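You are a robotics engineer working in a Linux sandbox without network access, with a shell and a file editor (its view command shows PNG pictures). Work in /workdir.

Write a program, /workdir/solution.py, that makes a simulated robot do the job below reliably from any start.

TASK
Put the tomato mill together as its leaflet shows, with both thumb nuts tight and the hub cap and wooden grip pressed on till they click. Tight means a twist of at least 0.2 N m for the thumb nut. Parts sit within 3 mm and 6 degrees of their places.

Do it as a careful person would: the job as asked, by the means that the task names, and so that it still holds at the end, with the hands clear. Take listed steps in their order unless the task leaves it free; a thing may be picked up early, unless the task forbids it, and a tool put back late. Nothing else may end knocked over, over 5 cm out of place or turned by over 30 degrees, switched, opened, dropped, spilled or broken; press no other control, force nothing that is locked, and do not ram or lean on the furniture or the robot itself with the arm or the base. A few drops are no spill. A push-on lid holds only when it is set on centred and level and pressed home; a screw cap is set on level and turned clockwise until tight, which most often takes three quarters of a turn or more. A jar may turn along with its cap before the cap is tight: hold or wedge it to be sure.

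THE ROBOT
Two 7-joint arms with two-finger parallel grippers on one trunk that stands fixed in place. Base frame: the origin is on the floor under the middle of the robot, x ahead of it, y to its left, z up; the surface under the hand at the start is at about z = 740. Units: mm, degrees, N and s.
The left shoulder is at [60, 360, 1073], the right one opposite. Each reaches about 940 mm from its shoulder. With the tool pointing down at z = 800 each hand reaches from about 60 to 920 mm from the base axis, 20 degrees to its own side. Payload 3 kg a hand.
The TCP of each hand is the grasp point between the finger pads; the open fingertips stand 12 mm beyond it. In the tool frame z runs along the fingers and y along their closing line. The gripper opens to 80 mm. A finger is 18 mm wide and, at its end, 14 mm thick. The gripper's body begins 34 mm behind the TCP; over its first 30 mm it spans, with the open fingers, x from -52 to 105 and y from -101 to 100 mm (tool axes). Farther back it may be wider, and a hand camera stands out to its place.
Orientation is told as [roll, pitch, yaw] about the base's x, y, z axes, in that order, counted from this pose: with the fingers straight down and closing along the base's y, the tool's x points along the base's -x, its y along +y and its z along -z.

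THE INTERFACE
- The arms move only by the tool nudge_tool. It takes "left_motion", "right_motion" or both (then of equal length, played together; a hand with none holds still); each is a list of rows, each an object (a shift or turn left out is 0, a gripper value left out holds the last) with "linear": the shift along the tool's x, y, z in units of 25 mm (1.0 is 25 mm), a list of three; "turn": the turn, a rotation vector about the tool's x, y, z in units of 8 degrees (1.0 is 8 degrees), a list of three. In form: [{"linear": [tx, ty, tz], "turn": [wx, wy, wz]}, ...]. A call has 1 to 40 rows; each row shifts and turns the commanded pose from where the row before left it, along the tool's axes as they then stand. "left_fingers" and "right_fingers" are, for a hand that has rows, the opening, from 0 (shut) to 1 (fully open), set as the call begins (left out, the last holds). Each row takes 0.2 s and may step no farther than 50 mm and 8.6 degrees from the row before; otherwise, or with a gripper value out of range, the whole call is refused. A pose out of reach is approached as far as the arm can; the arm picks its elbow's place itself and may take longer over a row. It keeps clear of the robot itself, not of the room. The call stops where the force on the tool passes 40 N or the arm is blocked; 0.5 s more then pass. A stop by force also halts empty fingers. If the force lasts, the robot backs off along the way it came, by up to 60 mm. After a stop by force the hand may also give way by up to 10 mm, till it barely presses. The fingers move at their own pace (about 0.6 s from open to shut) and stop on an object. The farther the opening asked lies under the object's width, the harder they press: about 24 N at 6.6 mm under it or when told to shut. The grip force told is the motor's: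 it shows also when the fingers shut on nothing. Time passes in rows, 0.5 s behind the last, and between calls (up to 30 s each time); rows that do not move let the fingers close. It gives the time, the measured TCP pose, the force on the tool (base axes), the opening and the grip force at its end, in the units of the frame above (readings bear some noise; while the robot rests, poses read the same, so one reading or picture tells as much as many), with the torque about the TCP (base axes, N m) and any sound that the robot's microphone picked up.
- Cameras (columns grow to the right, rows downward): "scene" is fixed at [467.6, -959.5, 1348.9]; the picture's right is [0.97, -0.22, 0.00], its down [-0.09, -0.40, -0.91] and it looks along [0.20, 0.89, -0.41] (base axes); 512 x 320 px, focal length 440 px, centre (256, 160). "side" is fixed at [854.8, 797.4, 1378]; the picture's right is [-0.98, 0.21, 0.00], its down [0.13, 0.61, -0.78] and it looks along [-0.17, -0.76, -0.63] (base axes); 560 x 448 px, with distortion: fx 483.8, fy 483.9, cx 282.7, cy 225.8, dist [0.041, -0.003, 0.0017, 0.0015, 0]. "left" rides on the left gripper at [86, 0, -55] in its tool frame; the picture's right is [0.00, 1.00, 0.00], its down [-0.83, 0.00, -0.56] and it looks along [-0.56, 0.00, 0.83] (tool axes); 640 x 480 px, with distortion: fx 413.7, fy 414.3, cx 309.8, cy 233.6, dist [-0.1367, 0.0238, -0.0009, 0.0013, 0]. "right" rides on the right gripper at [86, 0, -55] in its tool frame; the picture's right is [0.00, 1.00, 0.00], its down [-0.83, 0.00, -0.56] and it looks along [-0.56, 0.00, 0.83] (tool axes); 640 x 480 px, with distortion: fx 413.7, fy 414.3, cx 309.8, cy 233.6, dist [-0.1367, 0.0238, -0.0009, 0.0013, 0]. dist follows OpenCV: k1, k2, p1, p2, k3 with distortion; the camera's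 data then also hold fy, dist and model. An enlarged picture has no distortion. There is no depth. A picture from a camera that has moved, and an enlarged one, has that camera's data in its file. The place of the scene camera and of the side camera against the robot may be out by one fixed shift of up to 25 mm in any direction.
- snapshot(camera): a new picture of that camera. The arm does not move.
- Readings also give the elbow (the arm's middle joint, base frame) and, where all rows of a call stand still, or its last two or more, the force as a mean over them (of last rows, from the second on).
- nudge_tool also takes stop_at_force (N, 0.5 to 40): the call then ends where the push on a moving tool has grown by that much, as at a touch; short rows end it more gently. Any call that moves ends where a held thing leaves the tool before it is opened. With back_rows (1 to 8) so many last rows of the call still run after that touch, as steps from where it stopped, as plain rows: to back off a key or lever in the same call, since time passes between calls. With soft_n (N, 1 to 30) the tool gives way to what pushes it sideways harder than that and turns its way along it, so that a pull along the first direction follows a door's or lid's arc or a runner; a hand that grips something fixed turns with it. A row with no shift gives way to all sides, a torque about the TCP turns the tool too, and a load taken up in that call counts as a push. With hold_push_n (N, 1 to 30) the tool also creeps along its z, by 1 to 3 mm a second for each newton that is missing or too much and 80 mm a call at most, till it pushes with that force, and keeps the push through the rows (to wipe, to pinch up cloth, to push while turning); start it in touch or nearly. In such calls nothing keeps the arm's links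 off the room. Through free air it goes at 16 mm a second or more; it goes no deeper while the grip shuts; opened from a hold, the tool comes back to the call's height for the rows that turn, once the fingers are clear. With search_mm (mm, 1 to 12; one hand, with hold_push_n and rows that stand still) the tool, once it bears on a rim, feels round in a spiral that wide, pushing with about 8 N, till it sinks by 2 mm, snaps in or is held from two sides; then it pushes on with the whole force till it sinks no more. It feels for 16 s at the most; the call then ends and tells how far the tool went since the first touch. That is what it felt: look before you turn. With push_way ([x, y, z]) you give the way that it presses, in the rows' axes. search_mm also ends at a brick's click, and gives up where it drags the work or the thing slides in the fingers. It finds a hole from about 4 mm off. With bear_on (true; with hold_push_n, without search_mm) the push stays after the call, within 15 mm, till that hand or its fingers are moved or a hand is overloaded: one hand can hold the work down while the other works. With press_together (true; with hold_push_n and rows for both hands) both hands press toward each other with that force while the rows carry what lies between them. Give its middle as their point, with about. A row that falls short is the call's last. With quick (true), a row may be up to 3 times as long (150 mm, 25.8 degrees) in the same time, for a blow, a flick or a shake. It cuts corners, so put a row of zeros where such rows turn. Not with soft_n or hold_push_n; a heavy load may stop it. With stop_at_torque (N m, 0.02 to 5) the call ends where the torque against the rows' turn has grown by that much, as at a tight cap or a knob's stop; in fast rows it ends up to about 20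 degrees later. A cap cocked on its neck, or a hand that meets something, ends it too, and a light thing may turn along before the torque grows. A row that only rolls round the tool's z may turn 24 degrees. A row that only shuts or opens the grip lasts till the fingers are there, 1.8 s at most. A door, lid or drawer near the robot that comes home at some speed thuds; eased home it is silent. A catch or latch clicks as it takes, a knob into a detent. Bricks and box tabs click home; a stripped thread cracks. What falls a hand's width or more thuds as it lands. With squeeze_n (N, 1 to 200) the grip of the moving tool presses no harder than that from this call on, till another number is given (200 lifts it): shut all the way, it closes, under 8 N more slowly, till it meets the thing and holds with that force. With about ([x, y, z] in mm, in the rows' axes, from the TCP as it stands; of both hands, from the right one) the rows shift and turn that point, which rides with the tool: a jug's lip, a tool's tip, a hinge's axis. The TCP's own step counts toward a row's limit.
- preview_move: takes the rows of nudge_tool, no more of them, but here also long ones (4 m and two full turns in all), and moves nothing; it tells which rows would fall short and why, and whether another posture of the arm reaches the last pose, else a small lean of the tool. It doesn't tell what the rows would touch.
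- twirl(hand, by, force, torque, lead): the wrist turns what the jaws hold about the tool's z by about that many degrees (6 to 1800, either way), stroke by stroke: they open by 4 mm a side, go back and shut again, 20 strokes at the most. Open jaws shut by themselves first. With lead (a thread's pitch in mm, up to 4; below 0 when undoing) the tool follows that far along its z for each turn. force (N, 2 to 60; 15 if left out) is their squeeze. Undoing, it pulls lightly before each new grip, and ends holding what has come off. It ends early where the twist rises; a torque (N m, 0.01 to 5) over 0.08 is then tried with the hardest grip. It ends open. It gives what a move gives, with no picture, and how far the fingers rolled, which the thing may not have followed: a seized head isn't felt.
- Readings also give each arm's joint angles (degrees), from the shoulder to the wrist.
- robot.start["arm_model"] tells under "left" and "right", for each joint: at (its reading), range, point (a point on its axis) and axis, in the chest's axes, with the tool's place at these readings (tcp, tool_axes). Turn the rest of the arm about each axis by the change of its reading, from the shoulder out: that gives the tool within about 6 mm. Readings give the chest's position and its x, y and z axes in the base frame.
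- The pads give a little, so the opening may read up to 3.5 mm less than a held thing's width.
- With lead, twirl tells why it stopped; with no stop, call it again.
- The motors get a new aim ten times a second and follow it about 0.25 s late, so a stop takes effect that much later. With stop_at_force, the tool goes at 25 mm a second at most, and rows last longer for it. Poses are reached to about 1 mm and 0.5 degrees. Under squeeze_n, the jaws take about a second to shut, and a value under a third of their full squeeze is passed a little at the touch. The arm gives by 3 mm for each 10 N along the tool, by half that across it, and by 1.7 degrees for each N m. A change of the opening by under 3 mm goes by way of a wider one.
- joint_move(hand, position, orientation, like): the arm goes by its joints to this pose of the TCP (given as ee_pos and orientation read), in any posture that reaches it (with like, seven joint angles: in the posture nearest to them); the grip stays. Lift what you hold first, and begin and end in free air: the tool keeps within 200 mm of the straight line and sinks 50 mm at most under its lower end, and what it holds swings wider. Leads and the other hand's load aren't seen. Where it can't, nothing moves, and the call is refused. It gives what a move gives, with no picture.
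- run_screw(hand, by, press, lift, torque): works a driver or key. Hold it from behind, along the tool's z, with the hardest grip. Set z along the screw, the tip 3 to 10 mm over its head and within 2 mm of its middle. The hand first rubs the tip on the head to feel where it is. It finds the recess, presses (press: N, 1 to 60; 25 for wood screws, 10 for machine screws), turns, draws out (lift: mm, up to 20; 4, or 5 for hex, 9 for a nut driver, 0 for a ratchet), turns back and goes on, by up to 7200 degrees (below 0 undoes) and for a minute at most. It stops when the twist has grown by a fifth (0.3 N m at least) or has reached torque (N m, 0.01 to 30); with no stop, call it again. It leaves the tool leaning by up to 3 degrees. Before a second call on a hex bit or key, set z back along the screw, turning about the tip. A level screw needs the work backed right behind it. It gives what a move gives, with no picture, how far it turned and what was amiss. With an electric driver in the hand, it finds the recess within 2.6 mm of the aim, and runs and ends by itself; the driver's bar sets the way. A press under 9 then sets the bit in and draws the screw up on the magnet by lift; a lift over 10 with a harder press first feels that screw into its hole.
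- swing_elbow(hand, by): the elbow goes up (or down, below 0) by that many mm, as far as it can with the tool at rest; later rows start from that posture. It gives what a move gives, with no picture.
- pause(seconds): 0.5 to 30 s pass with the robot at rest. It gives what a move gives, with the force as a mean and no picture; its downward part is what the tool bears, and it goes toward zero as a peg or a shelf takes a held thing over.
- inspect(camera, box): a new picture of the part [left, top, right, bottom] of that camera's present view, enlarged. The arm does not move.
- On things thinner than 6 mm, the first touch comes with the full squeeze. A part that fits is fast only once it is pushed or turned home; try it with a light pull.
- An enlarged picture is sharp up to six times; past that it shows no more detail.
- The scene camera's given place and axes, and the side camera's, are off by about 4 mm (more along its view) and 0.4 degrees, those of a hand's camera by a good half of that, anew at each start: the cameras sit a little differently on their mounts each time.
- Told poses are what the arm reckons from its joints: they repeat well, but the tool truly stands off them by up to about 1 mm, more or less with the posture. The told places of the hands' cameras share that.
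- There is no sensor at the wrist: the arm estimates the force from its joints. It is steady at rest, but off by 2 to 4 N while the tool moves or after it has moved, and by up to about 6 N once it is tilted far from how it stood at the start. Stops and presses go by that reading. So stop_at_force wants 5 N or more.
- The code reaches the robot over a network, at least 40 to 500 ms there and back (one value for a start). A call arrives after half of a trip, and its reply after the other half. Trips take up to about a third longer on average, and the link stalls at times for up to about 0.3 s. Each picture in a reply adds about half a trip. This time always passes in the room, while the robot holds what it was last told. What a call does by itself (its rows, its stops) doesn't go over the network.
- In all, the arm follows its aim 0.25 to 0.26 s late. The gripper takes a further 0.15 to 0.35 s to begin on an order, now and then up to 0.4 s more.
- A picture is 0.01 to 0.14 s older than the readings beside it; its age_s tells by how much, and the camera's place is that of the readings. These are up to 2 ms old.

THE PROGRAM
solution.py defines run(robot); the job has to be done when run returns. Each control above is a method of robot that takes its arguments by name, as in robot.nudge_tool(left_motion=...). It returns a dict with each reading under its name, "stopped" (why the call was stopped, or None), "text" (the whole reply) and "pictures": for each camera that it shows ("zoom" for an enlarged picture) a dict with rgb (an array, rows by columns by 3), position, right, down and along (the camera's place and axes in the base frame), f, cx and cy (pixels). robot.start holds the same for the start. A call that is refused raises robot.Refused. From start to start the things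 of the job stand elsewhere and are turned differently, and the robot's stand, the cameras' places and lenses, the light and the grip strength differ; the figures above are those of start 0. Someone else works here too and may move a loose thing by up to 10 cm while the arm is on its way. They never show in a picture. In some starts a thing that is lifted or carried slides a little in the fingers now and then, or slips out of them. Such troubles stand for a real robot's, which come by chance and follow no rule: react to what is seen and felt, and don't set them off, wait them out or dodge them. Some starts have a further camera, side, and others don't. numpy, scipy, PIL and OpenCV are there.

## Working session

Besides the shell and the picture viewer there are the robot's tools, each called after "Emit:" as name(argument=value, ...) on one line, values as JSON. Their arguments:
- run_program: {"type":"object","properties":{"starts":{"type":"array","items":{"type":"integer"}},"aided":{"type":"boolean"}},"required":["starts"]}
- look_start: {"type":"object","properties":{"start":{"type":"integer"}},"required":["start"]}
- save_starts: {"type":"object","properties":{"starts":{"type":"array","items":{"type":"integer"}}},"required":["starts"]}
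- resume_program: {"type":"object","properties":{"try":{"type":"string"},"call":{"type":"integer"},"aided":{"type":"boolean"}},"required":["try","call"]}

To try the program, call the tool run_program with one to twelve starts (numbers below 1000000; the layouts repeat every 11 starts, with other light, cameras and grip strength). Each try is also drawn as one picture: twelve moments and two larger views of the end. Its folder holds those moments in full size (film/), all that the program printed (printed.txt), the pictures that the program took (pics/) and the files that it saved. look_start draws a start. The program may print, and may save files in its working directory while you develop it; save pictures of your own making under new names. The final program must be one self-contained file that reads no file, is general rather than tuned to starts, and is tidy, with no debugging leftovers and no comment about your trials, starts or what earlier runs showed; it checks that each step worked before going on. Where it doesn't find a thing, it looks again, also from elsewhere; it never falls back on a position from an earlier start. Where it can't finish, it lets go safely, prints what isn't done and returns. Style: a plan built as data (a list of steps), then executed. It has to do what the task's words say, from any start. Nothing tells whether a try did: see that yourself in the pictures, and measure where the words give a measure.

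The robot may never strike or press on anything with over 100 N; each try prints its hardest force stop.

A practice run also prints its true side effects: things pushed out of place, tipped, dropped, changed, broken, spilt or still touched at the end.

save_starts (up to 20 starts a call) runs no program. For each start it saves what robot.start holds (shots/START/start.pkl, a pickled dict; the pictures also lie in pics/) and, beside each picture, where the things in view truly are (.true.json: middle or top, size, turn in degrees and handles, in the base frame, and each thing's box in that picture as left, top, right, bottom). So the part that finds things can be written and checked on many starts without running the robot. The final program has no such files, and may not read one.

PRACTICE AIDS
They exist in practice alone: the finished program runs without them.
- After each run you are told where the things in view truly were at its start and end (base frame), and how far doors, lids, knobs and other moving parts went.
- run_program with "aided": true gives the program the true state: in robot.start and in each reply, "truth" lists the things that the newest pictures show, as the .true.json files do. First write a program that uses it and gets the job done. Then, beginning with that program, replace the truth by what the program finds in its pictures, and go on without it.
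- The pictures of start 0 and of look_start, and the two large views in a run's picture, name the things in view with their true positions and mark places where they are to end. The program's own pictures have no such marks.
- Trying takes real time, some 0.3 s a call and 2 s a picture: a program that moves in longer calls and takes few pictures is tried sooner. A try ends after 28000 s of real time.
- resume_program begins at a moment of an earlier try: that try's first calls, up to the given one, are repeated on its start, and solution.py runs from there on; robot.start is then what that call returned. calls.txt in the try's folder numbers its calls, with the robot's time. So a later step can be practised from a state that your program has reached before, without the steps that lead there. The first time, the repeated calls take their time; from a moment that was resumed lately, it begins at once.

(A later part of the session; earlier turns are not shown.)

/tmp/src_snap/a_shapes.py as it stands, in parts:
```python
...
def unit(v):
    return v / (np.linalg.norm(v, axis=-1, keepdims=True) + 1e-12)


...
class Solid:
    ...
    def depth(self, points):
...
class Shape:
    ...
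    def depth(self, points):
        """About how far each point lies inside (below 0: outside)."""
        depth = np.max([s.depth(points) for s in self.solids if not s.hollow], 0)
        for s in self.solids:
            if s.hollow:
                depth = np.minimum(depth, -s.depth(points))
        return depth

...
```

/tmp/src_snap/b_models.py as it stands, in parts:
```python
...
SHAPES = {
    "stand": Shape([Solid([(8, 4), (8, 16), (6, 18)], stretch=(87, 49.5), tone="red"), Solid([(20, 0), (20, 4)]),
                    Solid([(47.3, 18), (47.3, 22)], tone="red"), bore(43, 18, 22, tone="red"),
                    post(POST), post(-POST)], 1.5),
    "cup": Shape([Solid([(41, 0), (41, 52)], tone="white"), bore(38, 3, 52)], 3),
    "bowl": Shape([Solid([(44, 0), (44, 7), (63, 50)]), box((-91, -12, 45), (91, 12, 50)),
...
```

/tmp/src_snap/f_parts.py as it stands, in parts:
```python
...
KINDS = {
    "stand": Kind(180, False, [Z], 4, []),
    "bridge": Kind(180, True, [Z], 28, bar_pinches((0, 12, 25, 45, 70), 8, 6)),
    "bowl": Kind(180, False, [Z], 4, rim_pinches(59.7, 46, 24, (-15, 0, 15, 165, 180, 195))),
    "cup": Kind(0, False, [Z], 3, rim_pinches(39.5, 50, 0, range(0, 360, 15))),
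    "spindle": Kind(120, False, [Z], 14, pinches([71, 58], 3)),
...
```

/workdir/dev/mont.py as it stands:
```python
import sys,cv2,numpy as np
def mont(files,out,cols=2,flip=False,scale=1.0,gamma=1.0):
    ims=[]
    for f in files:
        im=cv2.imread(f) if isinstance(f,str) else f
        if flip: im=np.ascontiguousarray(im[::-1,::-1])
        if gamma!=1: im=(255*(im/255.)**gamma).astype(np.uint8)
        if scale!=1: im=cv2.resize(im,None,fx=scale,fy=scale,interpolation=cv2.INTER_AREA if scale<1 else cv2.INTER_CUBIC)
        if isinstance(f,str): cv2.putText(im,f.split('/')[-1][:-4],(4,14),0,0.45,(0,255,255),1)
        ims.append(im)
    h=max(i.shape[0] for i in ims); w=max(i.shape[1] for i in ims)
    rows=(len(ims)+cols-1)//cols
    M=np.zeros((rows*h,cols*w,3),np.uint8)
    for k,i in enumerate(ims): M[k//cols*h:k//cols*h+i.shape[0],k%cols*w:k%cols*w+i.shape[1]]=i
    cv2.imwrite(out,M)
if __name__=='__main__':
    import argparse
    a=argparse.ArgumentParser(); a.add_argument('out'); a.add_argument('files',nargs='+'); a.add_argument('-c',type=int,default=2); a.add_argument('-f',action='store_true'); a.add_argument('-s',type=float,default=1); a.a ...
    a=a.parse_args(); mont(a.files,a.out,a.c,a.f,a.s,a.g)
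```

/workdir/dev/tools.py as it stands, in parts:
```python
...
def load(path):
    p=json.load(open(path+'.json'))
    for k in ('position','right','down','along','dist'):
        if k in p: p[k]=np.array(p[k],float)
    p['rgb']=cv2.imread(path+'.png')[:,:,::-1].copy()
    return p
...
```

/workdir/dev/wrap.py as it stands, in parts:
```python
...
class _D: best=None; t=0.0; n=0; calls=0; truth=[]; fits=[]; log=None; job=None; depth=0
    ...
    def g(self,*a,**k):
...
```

```bash
cd /workdir; cat /tmp/mv.txt; grep -n "TROUBLE" runs/023_start16/log.txt; n=$(grep -n "slipped" runs/023_start16/log.txt | head -1 | cut -d: -f1); sed -n "$((n-25)),$((n+40))p" runs/023_start16/log.txt | cut -c1-260
```

```text
== 104: moves 9: bridge-l spindle-r nut-l grip-r sieve-r spindle-r spring-r grip-r crank-r 
   ** moved sieve [893. -89.] [842. -65.]
sieve: the sieve can't be seen where last found
   ** moved spindle [ 601. -289.] [ 645. -356.]
spindle: the spindle can't be seen where last found
   ** moved sleeve [625. 214.] [596. 227.]
sleeve: the sleeve can't be seen where last found
START 5 time 1072 calls 587 pics 145 cpu 60 fitted 13
== 105: moves 7: bridge-l sieve-r spindle-r spring-r nut-r grip-r cap-r 
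   ** moved sieve [872. -63.] [875. -97.]
sieve: the sieve can't be seen where last found
   ** moved sleeve [631. 227.] [624. 181.]
sleeve: the sleeve can't be seen where last found
   ** moved nut [595.  99.] [658. 111.]
nut: the nut can't be seen where last found
START 6 time 1036 calls 550 pics 139 cpu 22 fitted 13
== 113: moves 8: bridge-l spindle-r spring-r sieve-r sleeve-l nut-r grip-r cap-r 
   ** moved cup [660. 292.] [692. 307.]
cup: the cup can't be seen where last found
   ** moved sieve [876. -67.] [842. -42.]
sieve: the sieve can't be seen where last found
   ** moved sleeve [760. 253.] [807. 286.]
sleeve: the sleeve can't be seen where last found
START 3 time 1045 calls 571 pics 143 cpu 47 fitted 13
== 130: moves 6: bridge-l sieve-r spindle-r spring-r grip-r cap-r 
   ** moved spindle [758. -65.] [737. -52.]
spindle: the spindle can't be seen where last found
   ** moved spindle [737. -52.] [747. -85.]
spindle: the spindle can't be seen where last found
   ** moved sleeve [603. 178.] [600. 141.]
sleeve: the sleeve can't be seen where last found
START 9 time 1001 calls 529 pics 136 cpu 30 fitted 13
== 116: moves 6: bridge-l sieve-r spindle-r spring-r grip-r cap-r 
   ** moved bowl [843. 345.] [858. 315.]
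bowl: the bowl can't be seen where last found
   ** moved bowl [858. 315.] [867. 346.]
bowl: the bowl can't be seen where last found
   ** moved spindle [731. -39.] [716. -76.]
spindle: the spindle can't be seen where last found
START 6 time 1000 calls 528 pics 136 cpu 21 fitted 13
== 127: moves 6: bridge-l sieve-r spindle-r spring-r grip-r cap-r 
   ** moved bridge [701.  97.] [726.  83.]
stand: the bridge can't be seen where last found
   ** moved spindle [731. -39.] [720. -82.]
spindle: the spindle can't be seen where last found
   ** moved sleeve [619. 172.] [583. 258.]
sleeve: the sleeve can't be seen where last found
START 6 time 1001 calls 528 pics 136 cpu 29 fitted 13
365: 386.3 #222   TROUBLE the spindle slipped out of the fingers
445: 469.3 #274   TROUBLE no spindle can be found
504: 542.2 #312   TROUBLE no spindle can be found
559: 613.7 #348   TROUBLE no spindle can be found
609: 674.5 #377   TROUBLE no spindle can be found
 354.3 #202     < lift (1.0)
 354.3 #203    fit163 see_held  spindle ['r47'] e0.65 c0.92 s0.72 d (-0.3,-0.2,1.5) (-0.2,-0.0,-0.1) mid (602.0,-281.6,806.7) y92.2 t0.1 TRUE (596,-278,806) y-30.0 t0 z(755,857)
 354.3 #203   > set_down right 
 357.8 #204    . r 14  (650.4,1.0,838.2) (0.1,-0.2,1.8) F (-0.6,1.2,-0.2)  w 13.4 J(21,42,12,93,-11,46,36)  
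 358.6 #205    . r 1  (650.9,1.9,824.7) (-0.1,0.2,1.8) F (-1.3,0.3,0.3)  w 13.4   
 361.1 #206    . r 10 {'stop_at_force': 6} (651.2,1.6,813.6) (-0.1,0.1,1.9) F (-1.3,0.2,0.6)  w 13.4  STOP stopped in row 10 (right hand): the force on the tool changed by as much as was asked; the commanded pose now  
 361.8 #207    . r 1 {'stop_at_force': 20} (651.1,1.6,814.1) (-0.1,0.2,1.9) F (-1.5,0.2,-0.4)  w 13.4   
 361.8 #207    > let_go right
 363.0 #208     . r 2 {'right_fingers': 0.35} (651.1,1.6,814.1) (-0.1,0.2,1.9) F (-1.3,0.4,0.2)  w 28.4   
 364.6 #209     . r 5  (651.0,1.6,858.8) (0.0,0.2,1.8) F (-0.8,1.8,-1.6)  w 28.4   
 364.6 #209   > pick spindle left
 365.9 #210    . r 3  (650.1,1.0,955.4) (-0.1,0.1,1.8) F (-0.1,1.6,0.2)  w 28.4   
 370.3 #211    . r 16 {'right_fingers': 1.0} (459.1,-339.1,1102.6) (0.3,0.0,0.0) F (0.3,2.3,-0.6)  w 80.1 J(0,-28,2,142,1,66,2)  
 375.1 #212    . l 17 {'left_fingers': 0.35} (652.6,0.7,955.5) (-0.2,0.1,16.8) F (0.2,-0.3,0.5)  w 28.6 J(28,32,4,91,-2,58,49)  
 376.4 #214    . l 3  (651.2,1.3,859.5) (-0.3,0.0,16.8) F (-1.1,0.4,-0.3)  w 28.6   
 376.4 #215    fit174 refit look_close spindle ['l49'] e0.60 c0.96 s0.80 d (-0.3,0.3,0.0) (-0.0,0.0,-1.6) mid (653.4,-1.9,791.0) y90.1 t0.0 TRUE (647,1,791) y-30.0 t0 z(740,842)
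 378.5 #216    . l 3  (650.6,1.3,840.8) (0.2,0.1,15.3) F (-0.1,0.5,-0.2)  w 28.6   
 379.5 #217    . l 2 {'stop_at_force': 9} (650.5,1.6,831.6) (0.2,0.1,15.3) F (-0.3,0.3,0.4)  w 28.6   
 380.8 #218    . l 4 {'stop_at_force': 9} (650.7,1.6,814.1) (0.2,0.1,15.3) F (0.2,-0.9,0.4)  w 28.6   
 382.4 #219    . l 3 {'left_fingers': 0.0} (650.5,2.1,813.9) (-0.1,0.0,15.3) F (0.9,0.0,1.5)  w 13.4   
 382.4 #219    > lift left
 383.8 #220     . l 4 {'stop_at_force': 14} (650.6,1.4,828.0) (-0.1,0.0,15.3) F (0.2,-0.6,-1.2)  w 13.4   
 383.8 #220     < lift (1.0)
 383.8 #221    fit175 see_held  spindle ['l50'] e0.62 c0.92 s0.69 d (0.4,0.2,-1.0) (-0.3,1.2,-0.8) mid (654.8,-1.5,804.0) y89.5 t1.2 TRUE (647,1,805) y-30.0 t0 z(754,857)
 386.3 #222   . l 12  (698.0,47.5,957.2) (-0.2,-0.6,-10.3) F (1.5,0.9,0.7)  w 0.0 J(20,35,8,86,-5,59,19) STOP stopped in row 9 (left hand): the held thing left the tool; the commanded pose is now the measured one 
 386.3 #222   TROUBLE the spindle slipped out of the fingers
 386.3 #222  > survey spindle
 390.0 #223   . l 8 {'left_fingers': 1.0} (638.6,297.2,1040.3) (0.0,7.7,-0.2) F (0.4,-0.1,-0.3)  w 79.7 J(4,12,2,106,0,70,6)  
 391.8 #225   . l 5 {'left_fingers': 1.0} (640.7,129.3,1040.3) (0.1,8.1,0.0) F (-0.3,-0.3,-0.6)  w 79.7   
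 394.2 #227   . l 8 {'left_fingers': 1.0} (459.0,340.3,1103.6) (-0.4,0.0,0.0) F (0.5,0.4,0.2)  w 79.7 J(5,-28,-2,142,-0,66,3)  
 397.6 #228   . r 10 {'right_fingers': 1.0} (639.6,-20.8,1040.0) (0.1,8.1,0.3) F (-0.2,2.2,-0.2)  w 80.1 J(16,29,17,83,-4,76,32)  
 400.2 #230   . r 6 {'right_fingers': 1.0} (639.6,-188.6,1039.2) (0.0,8.1,-0.1) F (-1.1,0.7,-0.5)  w 80.1   
 400.2 #231   fit181 refit recheck nut ['l51', 'l52', 'r53', 'r54'] e0.63 c0.57 s1.00 d (-3.3,4.1,0.2) (-0.0,-0.0,0.0) mid (624.9,75.1,747.2) y0.0 t0.0 TRUE (625,75,747) y-6.0 t0 z(740,754)
 400.2 #231   sightings188 spindle (615,42,791) t0 m0.52 sc0.58 q0.28 | (873,64,791) t0 m0.43 sc0.46 q0.27 | (615,29,791) t0 m0.42 sc0.48 q0.22 TRUE (601,78,751) y-170.0 t103 z(691,811)
 400.2 #231   > seek_on_guide spindle spindle
 404.3 #232    . r 7 {'right_fingers': 1.0} (458.8,-339.0,1102.6) (-0.1,0.1,0.2) F (-0.5,2.1,-0.9)  w 80.1   
 404.3 #232    > take_lookout left  
 407.6 #234     . l 9 {'left_fingers': 1.0} (705.2,130.7,1018.0) (0.1,0.0,-19.5) F (-0.6,-1.2,-0.2)  w 79.7 J(14,27,7,89,-4,64,2)  
 409.2 #235     . l 1  (705.5,127.3,1017.8) (0.1,0.0,-19.5) F (0.0,-0.3,1.3)  w 79.7   
 409.2 #235     < take_lookout (1.0)
 409.2 #236    fit189 views_of  sieve+ ['l55'] e0.58 c0.93 s0.55 d (-0.3,-0.2,0.1) (-0.0,-0.0,0.1) mid (765.3,105.4,831.6) y-91.6 t0.0 TRUE (766,105,831) y-66.0 t0 z(821,842)
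 409.2 #236    fit190 refit_rider  sieve ['l55'] e0.67 c0.93 s0.59 d (1.2,-0.9,0.1) (0.0,0.0,-0.0) mid (766.5,104.6,831.6) y-91.6 t0.0 TRUE (766,105,831) y-66.0 t0 z(821,842)
 409.2 #236    fit191 views_of  sieve~ ['l55'] e0.68 c0.93 s0.56 d (0.2,0.1,-0.0) (-0.0,0.0,-0.0) mid (766.7,104.6,831.5) y-91.6 t0.0 TRUE (766,105,831) y-66.0 t0 z(821,842)
 409.2 #236    fit192 fit_on_guide  spindle ['l55'] e0.29 c0.63 s0.82 d (0.7,-0.1,0.4) (0.5,0.5,-3.7) mid (765.1,107.5,875.4) y-95.3 t0.7 TRUE (601,78,751) y-170.0 t103 z(691,811)
 409.2 #236    fit193 fit_on_guide  spindle ['l55'] e0.31 c0.69 s0.83 d (0.7,0.7,0.2) (-0.3,0.2,-0.2) mid (764.7,108.8,880.2) y-91.8 t0.3 TRUE (601,78,751) y-170.0 t103 z(691,811)
 409.2 #236    fit203 fit_on_guide  spindle ['l55'] e0.31 c0.63 s0.78 d (0.1,0.2,0.3) (-0.1,0.2,1.2) mid (763.5,107.6,895.3) y-80.3 t0.2 TRUE (601,78,751) y-170.0 t103 z(691,811)
 409.2 #236    fit204 fit_on_guide  spindle ['l55'] e0.33 c0.73 s0.80 d (1.3,0.4,1.5) (-0.5,0.4,0.6) mid (765.0,108.2,901.5) y-80.9 t0.6 TRUE (601,78,751) y-170.0 t103 z(691,811)
 409.2 #236    fit213 fit_on_guide  spindle ['l55'] e0.34 c0.62 s0.73 d (-0.2,0.1,0.2) (0.7,0.5,-2.9) mid (762.8,105.8,875.3) y-64.4 t0.8 TRUE (601,78,751) y-170.0 t103 z(691,811)
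 409.2 #236    fit276 seek_on_guide  spindle~ ['l55'] e0.15 c0.93 s0.99 d (0.1,-0.0,0.1) (0.0,0.1,0.0) mid (762.9,105.7,875.4) y-64.4 t0.9 TRUE (601,78,751) y-170.0 t103 z(691,811)
 409.2 #236   > seek_on_table spindle 
 409.2 #236    > take_lookout left  
 414.3 #238     . l 6 {'left_fingers': 1.0} (522.6,97.1,954.7) (-0.2,-13.9,-29.4) F (1.4,0.0,0.5)  w 79.7   
 415.8 #239     . l 1  (523.1,97.8,913.2) (-0.1,-14.1,-29.5) F (0.7,-0.5,0.1)  w 79.7   
 415.8 #239     < take_lookout (1.0)
 415.8 #240    fit277 refit turned_best spindle ['l56'] e0.20 c0.87 s0.79 d (3.0,-1.9,0.1) (0.0,0.0,1.1) mid (618.3,40.7,791.1) y68.4 t0.0 TRUE (601,78,751) y-170.0 t103 z(691,811)
 415.8 #240   > seek_on_table spindle 
 415.8 #240    > take_lookout left  
 416.8 #242     . l 1  (522.5,98.2,954.5) (-0.1,-14.0,-29.5) F (0.9,-1.2,-0.5)  w 79.7   
 419.2 #243     . l 9 {'left_fingers': 1.0} (816.9,156.2,956.4) (0.0,-13.7,-60.4) F (-1.4,-0.3,2.4)  w 79.7 J(4,46,14,71,0,55,-48)  
 420.1 #244     . l 1  (816.6,155.6,911.7) (0.0,-14.1,-59.8) F (0.4,-0.9,-0.9)  w 79.7   
 420.1 #244     < take_lookout (1.0)
 420.1 #245    fit278 refit turned_best spindle ['l57'] e0.07 c0.36 s0.85 d (-3.0,-1.5,0.0) (0.0,-0.0,0.5) mid (869.7,62.1,791.0) y93.6 t0.0 TRUE (601,78,751) y-170.0 t103 z(691,811)
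 420.1 #245   > seek_on_table spindle 
 420.1 #245    > take_lookout left  
 421.3 #247     . l 1  (816.8,155.4,955.4) (0.1,-14.1,-59.9) F (-1.2,-1.0,0.1)  w 79.7   
 424.0 #248     . l 9 {'left_fingers': 1.0} (527.0,86.2,955.1) (0.2,-14.2,-30.5) F (1.5,-2.2,-0.2)  w 79.7 J(18,4,13,138,-2,24,2)  
```

View /workdir/runs/023_start16/film.png

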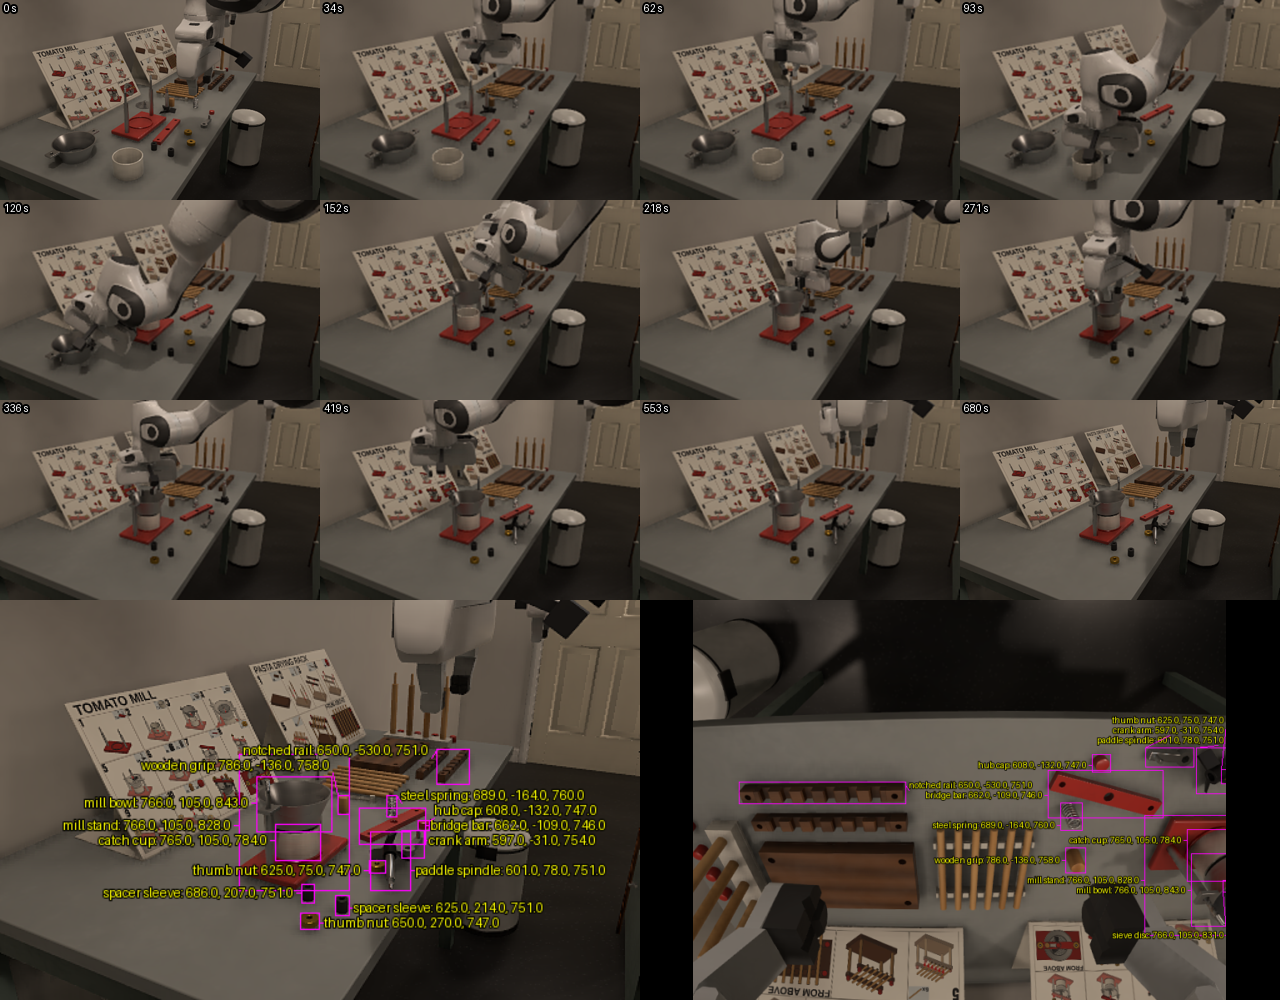

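```bash
cd /workdir; for f in runs/*/log.txt; do if grep -q "held thing left" $f; then echo "== $f picks $(grep -c '> pick' $f)"; grep -n "held thing left" $f | cut -d: -f1 | while read n; do sed -n "${n}p;$((n+1))p" $f | cut -c1-170; k=$(sed -n "$((n+1))p" $f | sed -n 's/.*TROUBLE the \([a-z]*\) .*/\1/p'); [ -n "$k" ] && tail -n +$n $f | grep -m1 -E " $k .*TRUE" | sed 's/.*TRUE/     TRUE/'; done; fi; done; echo; for f in runs/0{17,18,19,20,21,23}*/log.txt; do grep -c '> pick' $f; done | paste -sd+ | bc
```

```text
== runs/018_start3/log.txt picks 20
 176.8 #67   . l 39  (770.0,307.7,919.6) (-23.4,-0.1,67.3) F (0.8,1.6,-1.1) w 0.0 STOP stopped in row 11 (left hand): the held thing left the tool; the commanded pose is 
 176.8 #67   TROUBLE the bowl slipped out of the fingers
     TRUE (816,308,765) y-111.0 t0 z(740,790)
 769.7 #433   . l 5  (591.0,-17.0,802.9) (0.4,-0.4,-90.9) F (0.8,0.6,-0.3) w 0.0 STOP stopped in row 3 (left hand): the held thing left the tool; the commanded pose is no
 769.7 #433   TROUBLE the left hand didn't get where it was sent (stopped in row 3 (left hand): the held thing left the tool; the commanded pose is now the measured one)
 769.7 #433   TROUBLE the left hand didn't get where it was sent (stopped in row 3 (left hand): the held thing left the tool; the commanded pose is now the measured one)
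 769.7 #433  > survey
== runs/018_start4/log.txt picks 15
 147.5 #66    . l 2  (633.2,259.6,805.0) (-0.1,-0.1,-74.8) F (-0.9,1.6,1.0) w 0.0 STOP stopped in row 2 (left hand): the held thing left the tool; the commanded pose is n
 147.5 #66    TROUBLE the cup slipped out of the fingers
     TRUE (668,270,766) y-94.0 t0 z(740,792)
 148.5 #67   . l 4  (633.3,259.6,805.4) (0.0,-0.1,-74.8) F (-1.1,-0.4,1.2) w 0.0 STOP stopped in row 1 (left hand): the held thing left the tool; the commanded pose is no
 148.5 #67   TROUBLE the left hand didn't get where it was sent (stopped in row 1 (left hand): the held thing left the tool; the commanded pose is now the measured one)
 148.5 #67   TROUBLE the left hand didn't get where it was sent (stopped in row 1 (left hand): the held thing left the tool; the commanded pose is now the measured one)
 148.5 #67  > survey
== runs/018_start5/log.txt picks 15
 383.3 #169    . r 1  (691.1,-69.0,776.6) (0.1,38.0,175.0) F (-0.4,-1.0,-0.5) w 0.0 STOP stopped in row 1 (right hand): the held thing left the tool; the commanded pose i
 383.3 #169    TROUBLE the sieve slipped out of the fingers
     TRUE (698,-71,750) y-101.0 t0 z(740,761)
 835.8 #419   . l 5  (640.5,262.9,774.7) (0.5,-0.1,-89.9) F (0.8,0.8,0.4) w 0.0 STOP stopped in row 2 (left hand): the held thing left the tool; the commanded pose is now
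 835.8 #419   TROUBLE the left hand didn't get where it was sent (stopped in row 2 (left hand): the held thing left the tool; the commanded pose is now the measured one)
 835.8 #419   TROUBLE the left hand didn't get where it was sent (stopped in row 2 (left hand): the held thing left the tool; the commanded pose is now the measured one)
 837.7 #420 . l 5  (641.1,263.1,952.8) (0.2,0.0,-89.8) F (2.5,0.2,-1.1) w 0.0  
== runs/018_start6/log.txt picks 13
 591.4 #293   . l 16  (741.8,10.1,952.0) (-0.4,-0.7,-2.0) F (0.3,-0.4,2.6) w 0.0 STOP stopped in row 11 (left hand): the held thing left the tool; the commanded pose is n
 591.4 #293   TROUBLE the spring slipped out of the fingers
     TRUE (695,-35,751) y-81.0 t90 z(737,764)
== runs/020_start12/log.txt picks 25
 104.5 #55   . l 16 {'stop_at_force': 25} (725.3,129.7,775.1) (-0.9,0.0,84.5) F (0.2,-0.5,-1.2)  w 0.0 STOP stopped in row 15 (left hand): the held thing left the tool; t
 105.9 #56   . l 4 {'stop_at_force': 25} (713.0,130.6,770.7) (-0.2,0.0,84.5) F (0.2,-0.1,-0.3)  w 0.0  
 417.1 #248    . r 16  (629.8,-38.4,803.1) (-0.1,26.0,-179.9) F (0.5,-0.1,0.3)  w 0.0 STOP stopped in row 16 (right hand): the held thing left the tool; the commanded pos
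 417.1 #248    TROUBLE the grip slipped out of the fingers
     TRUE (682,-87,758) y-142.0 t0 z(740,776)
== runs/021_start11/log.txt picks 6
 281.9 #154    . r 23  (682.0,10.2,871.7) (-0.1,37.2,-137.2) F (0.9,0.7,1.3)  w 0.0  STOP stopped in row 17 (right hand): the held thing left the tool; the commanded pose
 281.9 #154    TROUBLE the sieve slipped out of the fingers
     TRUE (752,2,751) y34.0 t153 z(717,785)
== runs/023_start16/log.txt picks 9
 386.3 #222   . l 12  (698.0,47.5,957.2) (-0.2,-0.6,-10.3) F (1.5,0.9,0.7)  w 0.0 J(20,35,8,86,-5,59,19) STOP stopped in row 9 (left hand): the held thing left the tool; 
 386.3 #222   TROUBLE the spindle slipped out of the fingers
     TRUE (601,78,751) y-170.0 t103 z(691,811)
bash: bc: command not found
```

```bash
cd /workdir; sed -n 60,220p src/a_shapes.py; cat dev/vt.py dev/rt.py dev/ed.py
```

```text
def towards(angle):
    return np.array([np.cos(np.radians(angle)), np.sin(np.radians(angle)), 0.0])


def wrap(angle, period=360):
    return (angle + period / 2) % period - period / 2


def tilt_of(T):
    return float(np.degrees(np.arccos(np.clip(T[2, 2], -1, 1))))


def unit(v):
    return v / (np.linalg.norm(v, axis=-1, keepdims=True) + 1e-12)


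def flat(v):
    return float(np.hypot(v[0], v[1]))


def dots(a, b):
    return np.einsum("...i,...i->...", a, b)


# ---------------------------------------------------------------- solid models


class Solid:
    """A regular section with the given radius at each height, drawn out along x and y by stretch."""

    def __init__(self, profile, sides=64, at=None, stretch=(0, 0), hollow=False, tone="steel"):
        self.r, self.z = np.array(profile, float).T
        self.sides, self.stretch, self.hollow, self.tone = sides, np.array(stretch, float), hollow, tone
        self.at = np.eye(4) if at is None else at
        self.back = inverse(self.at)

    def depth(self, points):
        p = apply(self.back, points)
        x, y = (np.maximum(np.abs(p[..., k]) - self.stretch[k], 0) for k in (0, 1))
        if self.sides == 4:
            out = np.maximum(x, y)
        elif self.sides == 6:
            out = np.maximum(x, 0.5 * x + 0.866 * y)
        else:
            out = np.hypot(x, y)
        z = p[..., 2]
        return np.minimum(np.interp(z, self.z, self.r) - out, np.minimum(z - self.z[0], self.z[-1] - z))

    def mesh(self):
        """Rings of corners from the bottom's middle to the top's, and the normals of the faces between."""
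        step = 2 * np.pi / self.sides
        angles = (np.arange(self.sides) + 0.5) * step
        ring = np.stack([np.cos(angles), np.sin(angles)], 1) / (np.cos(step / 2) if self.sides <= 6 else 1)
        r, z = np.r_[0, self.r, 0], np.r_[self.z[0], self.z, self.z[-1]]
        xy = r[:, None, None] * ring + np.sign(ring) * self.stretch * (r > 0)[:, None, None]
        corners = np.dstack([xy, np.repeat(z[:, None], self.sides, 1)])
        slope = unit(np.stack([np.diff(z), -np.diff(r)], 1))
        normals = np.dstack([np.outer(slope[:, 0], np.cos(angles + step / 2)),
                             np.outer(slope[:, 0], np.sin(angles + step / 2)),
                             np.repeat(slope[:, 1:], self.sides, 1)])
        return apply(self.at, corners), normals @ self.at[:3, :3].T * (-1 if self.hollow else 1)

    def edges(self, step):
        """Points on the mesh's edges, with their directions and the normals on either side."""
        corners, normals = self.mesh()
        rows = []
        for k in range(1, len(corners) - 1):
            ring = np.vstack([corners[k], corners[k][:1]])
            run = np.r_[0, np.cumsum(np.linalg.norm(np.diff(ring, axis=0), axis=1))]
            s = np.arange(step / 2, run[-1], step)
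            i = np.searchsorted(run, s) - 1
            way = unit(ring[i + 1] - ring[i])
            rows.append(np.stack([ring[i] + way * (s - run[i])[:, None], way, normals[k - 1, i], normals[k, i]], 1))
            rise = corners[k + 1] - corners[k]
            count = int(round(np.linalg.norm(rise[0]) / step)) if k < len(corners) - 2 else 0
            for share in (np.arange(count) + 0.5) / max(count, 1):
                rows.append(np.stack([corners[k] + share * rise, unit(rise), np.roll(normals[k], 1, 0), normals[k]], 1))
        return np.concatenate(rows)

    def skin(self, step):
        """Points strewn over the faces, with their normals."""
        corners, normals = self.mesh()
        a, b, c, d = corners[:-1], np.roll(corners, -1, 1)[:-1], corners[1:], np.roll(corners, -1, 1)[1:]
        area = np.linalg.norm(np.cross(d - a, c - b), axis=-1).ravel() / 2
        chance = np.random.default_rng(0)
        count = int(area.sum() / step ** 2) + 4
        i = np.searchsorted(np.cumsum(area), (np.arange(count) + 0.5) / count * area.sum())
        a, b, c, d = (v.reshape(-1, 3)[i] for v in (a, b, c, d))
        s, t = chance.random((2, count, 1))
        return np.stack([(a + s * (b - a)) * (1 - t) + (c + s * (d - c)) * t, normals.reshape(-1, 3)[i]], 1)


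def box(low, high, at=None, tone="steel"):
    low, high = np.array(low, float), np.array(high, float)
    half = (high - low) / 2
    r = min(half[:2])
    place = (np.eye(4) if at is None else at) @ pose((low + high) / 2)
    return Solid([(r, -half[2]), (r, half[2])], 4, place, half[:2] - r, tone=tone)


def bore(r, z0, z1, x=0.0, sides=64, tone="steel"):
    return Solid([(r, z0), (r, z1)], sides, pose((x, 0, 0)), hollow=True, tone=tone)


class Shape:
    """A body made of solids, less the hollow ones."""

    def __init__(self, solids, step=1.5):
        self.solids, self.step = solids, step
        rows = np.concatenate([s.edges(step) for s in solids])
        p, _, a, b = rows.transpose(1, 0, 2)
        crease = dots(a, b) < 0.8
        inside = sum(self.depth(p + 0.3 * (i * a + j * b)) > 0 for i in (1, -1) for j in (1, -1))
        smooth = (self.depth(p + 0.3 * a) < 0) & (self.depth(p - 0.3 * a) > 0)
        keep = np.where(crease, inside % 2 == 1, smooth)
        self.lines, self.crease = rows[keep], crease[keep]
        skins = [s.skin(2 * step) for s in solids]
        tones = np.concatenate([[s.tone] * len(k) for s, k in zip(solids, skins)])
        p, n = np.concatenate(skins).transpose(1, 0, 2)
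        keep = (self.depth(p + 0.3 * n) < 0) & (self.depth(p - 0.3 * n) > 0)
        self.skin, self.normals, self.tones = p[keep], n[keep], tones[keep]
        points = np.vstack([self.skin, self.lines[self.crease, 0]])
        self.low, self.high = points.min(0), points.max(0)
        self.middle = (self.low + self.high) / 2
        self.radius = float(np.linalg.norm(points - self.middle, axis=1).max())
        order = np.argsort(-np.linalg.norm(points - self.middle, axis=1))
        self.cloud = points[order][np.unique(np.round(points[order] / 5), axis=0, return_index=True)[1]]

    def depth(self, points):
        """About how far each point lies inside (below 0: outside)."""
        depth = np.max([s.depth(points) for s in self.solids if not s.hollow], 0)
        for s in self.solids:
            if s.hollow:
                depth = np.minimum(depth, -s.depth(points))
        return depth

    def bottom(self, T):
        """The height of the lowest point in the pose T."""
        return float((self.lines[:, 0] @ T[2, :3]).min() + T[2, 3])

    def outline(self, eye):
        """The edges that face the eye, as points and directions."""
        p, way, a, b = self.lines.transpose(1, 0, 2)
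        front_a, front_b = dots(eye - p, a) > 0, dots(eye - p, b) > 0
        keep = (front_a != front_b) | self.crease
        return p[keep], way[keep]

    def hides(self, points, eye):
        """Which of the points this body hides from the eye."""
        way = unit(eye - points) + 1e-9
        a, b = (self.low - points) / way, (self.high - points) / way
        near = np.maximum(np.minimum(a, b).max(1), 1.2)
        far = np.minimum(np.maximum(a, b).min(1), np.linalg.norm(eye - points, axis=1))
        hidden = np.zeros(len(points), bool)
        counts = np.maximum(np.ceil((far - near) / 1.8), 0).astype(int)
        ray = np.repeat(np.arange(len(points)), counts)
        along = near[ray] + 1.8 * (np.arange(len(ray)) - np.repeat(np.cumsum(counts) - counts, counts))
        if len(ray):
            hidden[ray[self.depth(points[ray] + along[:, None] * way[ray]) > 0.25]] = True
        return hidden
import sys,json,glob,os,time,pickle
src=''.join(open(f).read() for f in sorted(glob.glob('/workdir/src/[a-z]_*.py')))
exec(compile(src,'src','exec'))
sys.path.insert(0,'/workdir/dev')
from mont import mont
R0=np.diag([-1.,1.,-1.])
def loadview(path,hand,opening,mount=CAMERA,grey=None):
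    j=json.load(open(path+'.json')); j['rgb']=cv2.imread(path+'.png')[:,:,::-1]
    C=np.eye(4); U,_,V=np.linalg.svd(np.array([j['right'],j['down'],j['along']]).T); C[:3,:3]=U@V; C[:3,3]=j['position']
    told=CAMERA.copy(); told[:3,3]={'left':(85.8,0,-54.2),'right':(85.7,0,-53.3)}[hand]
    v=View(j,hand,C@inverse(told),opening,mount,grey)
    if grey is None: v.grey=np.array([118,114,104.])
    return v
def draw(view,bodies,crop=None,out=400,gamma=0.8,others=()):
    im=(255*(view.image/255)**gamma).astype(np.uint8)[:,:,::-1].copy(); allp=[]
    for shape,T in bodies:
        p,w=shape.outline(apply(inverse(T),view.eye)); p=apply(T,p); p=p[view.sees(p,list(bodies)+list(others))]; allp.append(view.project(p))
    allp=np.vstack(allp)
    if len(allp)==0: return np.zeros((out,out,3),np.uint8)
    lo,hi=allp.min(0),allp.max(0); c=(lo+hi)/2; h=max(hi-lo)/2*1.15+4
    s=out/(2*h); M=np.array([[-s,0,out/2+s*c[0]],[0,-s,out/2+s*c[1]]])
    im=cv2.warpAffine(im,M,(out,out),flags=cv2.INTER_CUBIC)
    for q in allp@M[:,:2].T+M[:,2]: cv2.circle(im,(int(q[0]*16),int(q[1]*16)),12,(0,255,0),-1,cv2.LINE_AA,4)
    return im
def survey(s,h): return [f[:-4] for f in sorted(glob.glob(f'/workdir/runs/008_start{s}/pics/*_{h}.png'))[1:3]]
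def drawfingers(v,m):
    im=(255*(v.image/255)**.6).astype(np.uint8)[:,:,::-1].copy(); im=cv2.resize(im,None,fx=2,fy=2,interpolation=cv2.INTER_CUBIC); v.mount_at(m)
    for a,b in FINGER_EDGES:
        for s in (1,-1):
            p=(np.linspace(a,b,10)+(0,v.opening/2,0))*(1,s,1)
            for q in (v.project(apply(v.tool,p))+0.5)*2-0.5: cv2.circle(im,(int(q[0]*16),int(q[1]*16)),16,(0,255,0),-1,cv2.LINE_AA,4)
    return np.hstack([im[640:,60:380],im[640:,860:1180]])
KIND={'mill stand':'stand','catch cup':'cup','mill bowl':'bowl','sieve disc':'sieve','paddle spindle':'spindle','steel spring':'spring','bridge bar':'bridge','spacer sleeve':'sleeve','crank arm':'crank','thumb nut':'nut','hub cap':'cap','wooden grip':'grip'}
def truepose(t):
    k=KIND[t['name']]; T=pose((t['centre'][0],t['centre'][1],t['foot_top_z'][0]),(0,0,t['yaw']))
    if k=='crank': T=T@pose((-22,0,0))
    if k=='spindle': T=T@pose((3.2,2.9,0))
    return k,T
def truths(s):
    out={}
    for f in glob.glob(f'/workdir/shots/{s}/pics/*.true.json'):
        for t in json.load(open(f))['things']:
            if t['name'] in KIND: out[(t['name'],tuple(t['centre']))]=truepose(t)
    return sorted(out.values(),key=lambda x:(x[0],x[1][1,3]))
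def surveyviews(s):
    views=[]
    for h in ('left','right'):
        vs=[loadview(p,h,79.9) for p in survey(s,h)]; m,f=find_mount(vs)
        for v in vs: v.mount_at(m); v.mount=m; v.mscore=f
        views+=vs
    return views
def mounts0():
    v=surveyviews(0); return {'left':v[0].mount,'right':v[2].mount}
def spindlefix(T): return T
def sviews(s):
    vs=surveyviews(s)
    for pair in (vs[:2],vs[2:]):
        g=np.mean([table_grey(v) for v in pair],0)
        for v in pair: v.grey=g
    return vs
exec(open('/workdir/dev/vt.py').read())
SH=dict(SHAPES,FINGER=FINGER,PALM=PALM)
def bodies_of(l): return [(SH[k],T) for k,T in l]
def rundir(r): return glob.glob(f'/workdir/runs/{r}')[0]
def fits_of(r): return pickle.load(open(rundir(r)+'/fits.pkl','rb'))
def view_of(r,d):
    files=sorted(f for f in glob.glob(rundir(r)+'/pics/*.png') if not os.path.basename(f).startswith('000'))
    f=files[d['serial']-1][:-4]; j=json.load(open(f+'.json')); j['rgb']=cv2.imread(f+'.png')[:,:,::-1]
    v=View(j,d['hand'],d['tool'],d['opening'],inverse(d['tool'])@d['camera'],d['grey']); v.blockers=bodies_of(d['blockers']); v.serial=d['serial']; return v
def bench_of(rec):
    b=Bench()
    for p,(k,T,f) in zip(b.parts,rec['parts']): p.pose,p.fitted=T,f
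    b.mill=b.stand.pose if b.stand.pose is not None else b.mill
    return b
import re
def truths_of(r):
    out={}
    for l in open(rundir(r)+'/log.txt'):
        m=re.search(r' fit(\d+) .*TRUE \(([-\d,]+)\) y([-\d.]+) t(\d+)',l)
        if m: out[int(m[1])]=(np.array(m[2].split(','),float),float(m[3]),int(m[4]))
    return out
def sub(path,a,b,n=1):
    path='/workdir/src/'+path; s=open(path).read(); assert s.count(a)==n or (n==0 and a in s),(path,a,s.count(a))
    open(path,'w').write(s.replace(a,b))
def between(path,a,b,new):
    path='/workdir/src/'+path; s=open(path).read(); i=s.index(a); j=s.index(b,i+1) if b else len(s)
    open(path,'w').write(s[:i]+new+s[j:])
```

```bash
cd /workdir; export OMP_NUM_THREADS=1 OPENBLAS_NUM_THREADS=1; cat > /tmp/hull.py <<'E'
exec(open('/workdir/dev/vt.py').read())
from scipy.optimize import minimize
for k in ['spindle','crank','sieve','bridge','cup','bowl']:
    sh=SHAPES[k]; g=np.stack(np.meshgrid(*[np.arange(a,b,1.0) for a,b in zip(sh.low,sh.high)]),-1).reshape(-1,3)+.37
    com=g[sh.depth(g)>0].mean(0); p=sh.lines[:,0]-com
    h=lambda u:-(p@unit(u)).min()
    rng=np.random.default_rng(0); res=[]
    for i in range(150):
        u=unit(rng.normal(size=3)); s=0.05
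        for it in range(400):
            c=[unit(u+s*rng.normal(size=3)) for _ in range(6)]; b=min(c,key=h)
            if h(b)<h(u): u=b
            else: s=max(s*.8,.002)
        if KINDS[k].period==0: u=np.array([np.hypot(u[0],u[1]),0,u[2]])
        for r in res:
            if r[0]@u>.99: r[1]+=1; break
        else: res.append([u,1,h(u)])
    print(k,com.round(1))
    for u,n,hh in sorted(res,key=lambda r:-r[1])[:10]: print('   ',u.round(3),'tilt %.0f'%np.degrees(np.arccos(u[2])),n,round(hh,1))
E
python3 /tmp/hull.py; python3 - <<'E'
import json,glob
f=sorted(glob.glob('/workdir/runs/023_start16/pics/*.true.json'))
print(len(f))
if f:
    for t in json.load(open(f[-1]))['things'][:20]:
        if 'spindle' in t['name']: print(t)
E
ls runs/023_start16 runs/023_start16/pics | head -20
```

```text
spindle [-0.  -0.2 31.4]
    [ 0.691  0.686 -0.227] tilt 103 45 19.1
    [ 0.248 -0.942 -0.227] tilt 103 38 19.3
    [-0.94   0.256 -0.226] tilt 103 37 19.2
    [-0.  0.  1.] tilt 0 10 31.4
    [ 0.101 -0.908  0.407] tilt 66 3 32.2
    [ 0.029 -0.786  0.617] tilt 52 3 33.7
    [-0.959  0.026 -0.282] tilt 106 2 22.2
    [-0.741 -0.554 -0.38 ] tilt 112 2 29.0
    [-0.066  0.924 -0.376] tilt 112 2 28.4
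    [ 0.146 -0.958  0.248] tilt 76 2 30.0
crank [21.9  0.1  6.7]
    [-0.104  0.995 -0.   ] tilt 90 43 10.1
    [-0.104 -0.995 -0.   ] tilt 90 35 9.9
    [ 0. -0.  1.] tilt 0 29 6.7
    [ 0.269 -0.021 -0.963] tilt 164 20 14.3
    [ 0.237  0.288 -0.928] tilt 158 4 14.7
    [-0.046 -0.439  0.897] tilt 26 3 10.4
    [-0.082  0.773  0.63 ] tilt 51 3 12.0
    [-0.1   -0.947  0.306] tilt 72 3 11.5
    [-0.037  0.91  -0.413] tilt 114 2 12.6
    [ 0.184 -0.486 -0.855] tilt 149 1 14.9
sieve [-0.  -0.   2.5]
    [ 0.451  0.    -0.892] tilt 153 88 18.5
    [0. 0. 1.] tilt 0 59 2.5
    [ 0.  0. -1.] tilt 180 3 18.5
bridge [-0.1 -0.1  5.9]
    [ 0.  0. -1.] tilt 180 39 6.1
    [0. 0. 1.] tilt 0 20 5.9
    [-0.     0.99   0.138] tilt 82 18 14.5
    [0.    0.803 0.596] tilt 53 7 14.6
    [ 0. -1.  0.] tilt 90 7 14.1
    [-0.    -0.481 -0.877] tilt 151 6 12.2
    [ 0.    -0.231  0.973] tilt 13 6 9.0
    [-0.    -0.971  0.24 ] tilt 76 5 15.1
    [ 0.    -0.513  0.859] tilt 31 5 12.3
    [-0.     0.742 -0.67 ] tilt 132 5 14.4
cup [ 0.1  0.1 19.5]
    [ 1.  0. -0.] tilt 90 84 41.0
    [0. 0. 1.] tilt 0 34 19.5
    [ 0.  0. -1.] tilt 180 32 32.5
bowl [-0.   0.  26.7]
    [ 0. -0. -1.] tilt 180 56 23.3
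    [0. 0. 1.] tilt 0 38 26.7
    [0.422 0.834 0.355] tilt 69 13 50.6
    [-0.441  0.824  0.355] tilt 69 11 50.6
    [ 0.441 -0.824  0.355] tilt 69 8 50.5
    [-0.52  -0.777  0.355] tilt 69 6 50.6
    [-0.091  0.93   0.355] tilt 69 5 50.6
    [0.063 0.933 0.355] tilt 69 4 50.6
    [-0.358 -0.864  0.355] tilt 69 3 50.6
    [ 0.219 -0.908  0.356] tilt 69 2 50.5
0
runs/023_start16:
calls.txt
film
film.png
fits.pkl
log.txt
pics
printed.txt
solution.py

runs/023_start16/pics:
000_left.json
000_left.png
000_right.json
000_right.png
000_scene.json
000_scene.png
000_side.json
000_side.png
003_left.json
```

```bash
cd /workdir; cp -r src /tmp/src_023; grep -n "\.width" src/*.py | cut -c1-170
```

```text
src/e_hands.py:43:        self.wide = View(robot.start["pictures"][name], name, self.tool, self.width)
src/e_hands.py:61:        return [(PALM, self.tool)] + finger_bodies(self.tool, self.width)
src/e_hands.py:122:            if self.held and (emptied or self.width < 0.5 * self.held.width):
src/e_hands.py:176:        return View(picture, self.name, self.tool, self.width, self.mount, self.grey)
src/f_parts.py:57:        self.period, self.flips, self.rests, self.width, self.grasps = KINDS[kind]
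src/h_planning.py:16:    body = hand_points(hand.width)[::2]
src/h_planning.py:81:        opening = self.part.width + SPARE if opening is None else opening
src/h_planning.py:123:        if apply(tool, hand_points(part.width + SPARE))[:, 2].min() > TABLE + 1 and tool[2, 2] < -0.35:
src/h_planning.py:179:                    room = [arm_room(arm, T, self.part.width + SPARE) for arm, T in poses]
src/h_planning.py:230:    crowd = cKDTree(apply(other.tool, hand_points(other.width)))
src/i_job.py:103:        sag = 1.5 if part.width < 6 else 0.6
src/i_job.py:190:        self.travel(hand, raised(backed(hold.tool), 27), part.width + SPARE)
src/i_job.py:201:        if abs((closed := hand.width) - part.width) > 3:
src/i_job.py:202:            hand.fingers(part.width + SPARE)
src/i_job.py:227:        hand.fingers(part.width + SPARE)
src/i_job.py:547:                    cost = awkwardness(hand, raised(tool, 5), stand.width + SPARE, relief) + far
src/i_job.py:588:            if 2 < hand.width < 7:
src/i_job.py:621:            self.travel(hand, over, part.width + SPARE)
src/i_job.py:628:            hand.fingers(part.width + 8)
src/i_job.py:652:        gripped = abs(hand.width - part.width) < 3
src/i_job.py:655:        hand.fingers(part.width + SPARE)
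src/i_job.py:662:        self.travel(hand, raised(place(), 45), step.width + SPARE + 6)
src/i_job.py:668:            if abs(hand.width - step.width) < 2:
src/i_job.py:670:            hand.fingers(step.width + SPARE)
```

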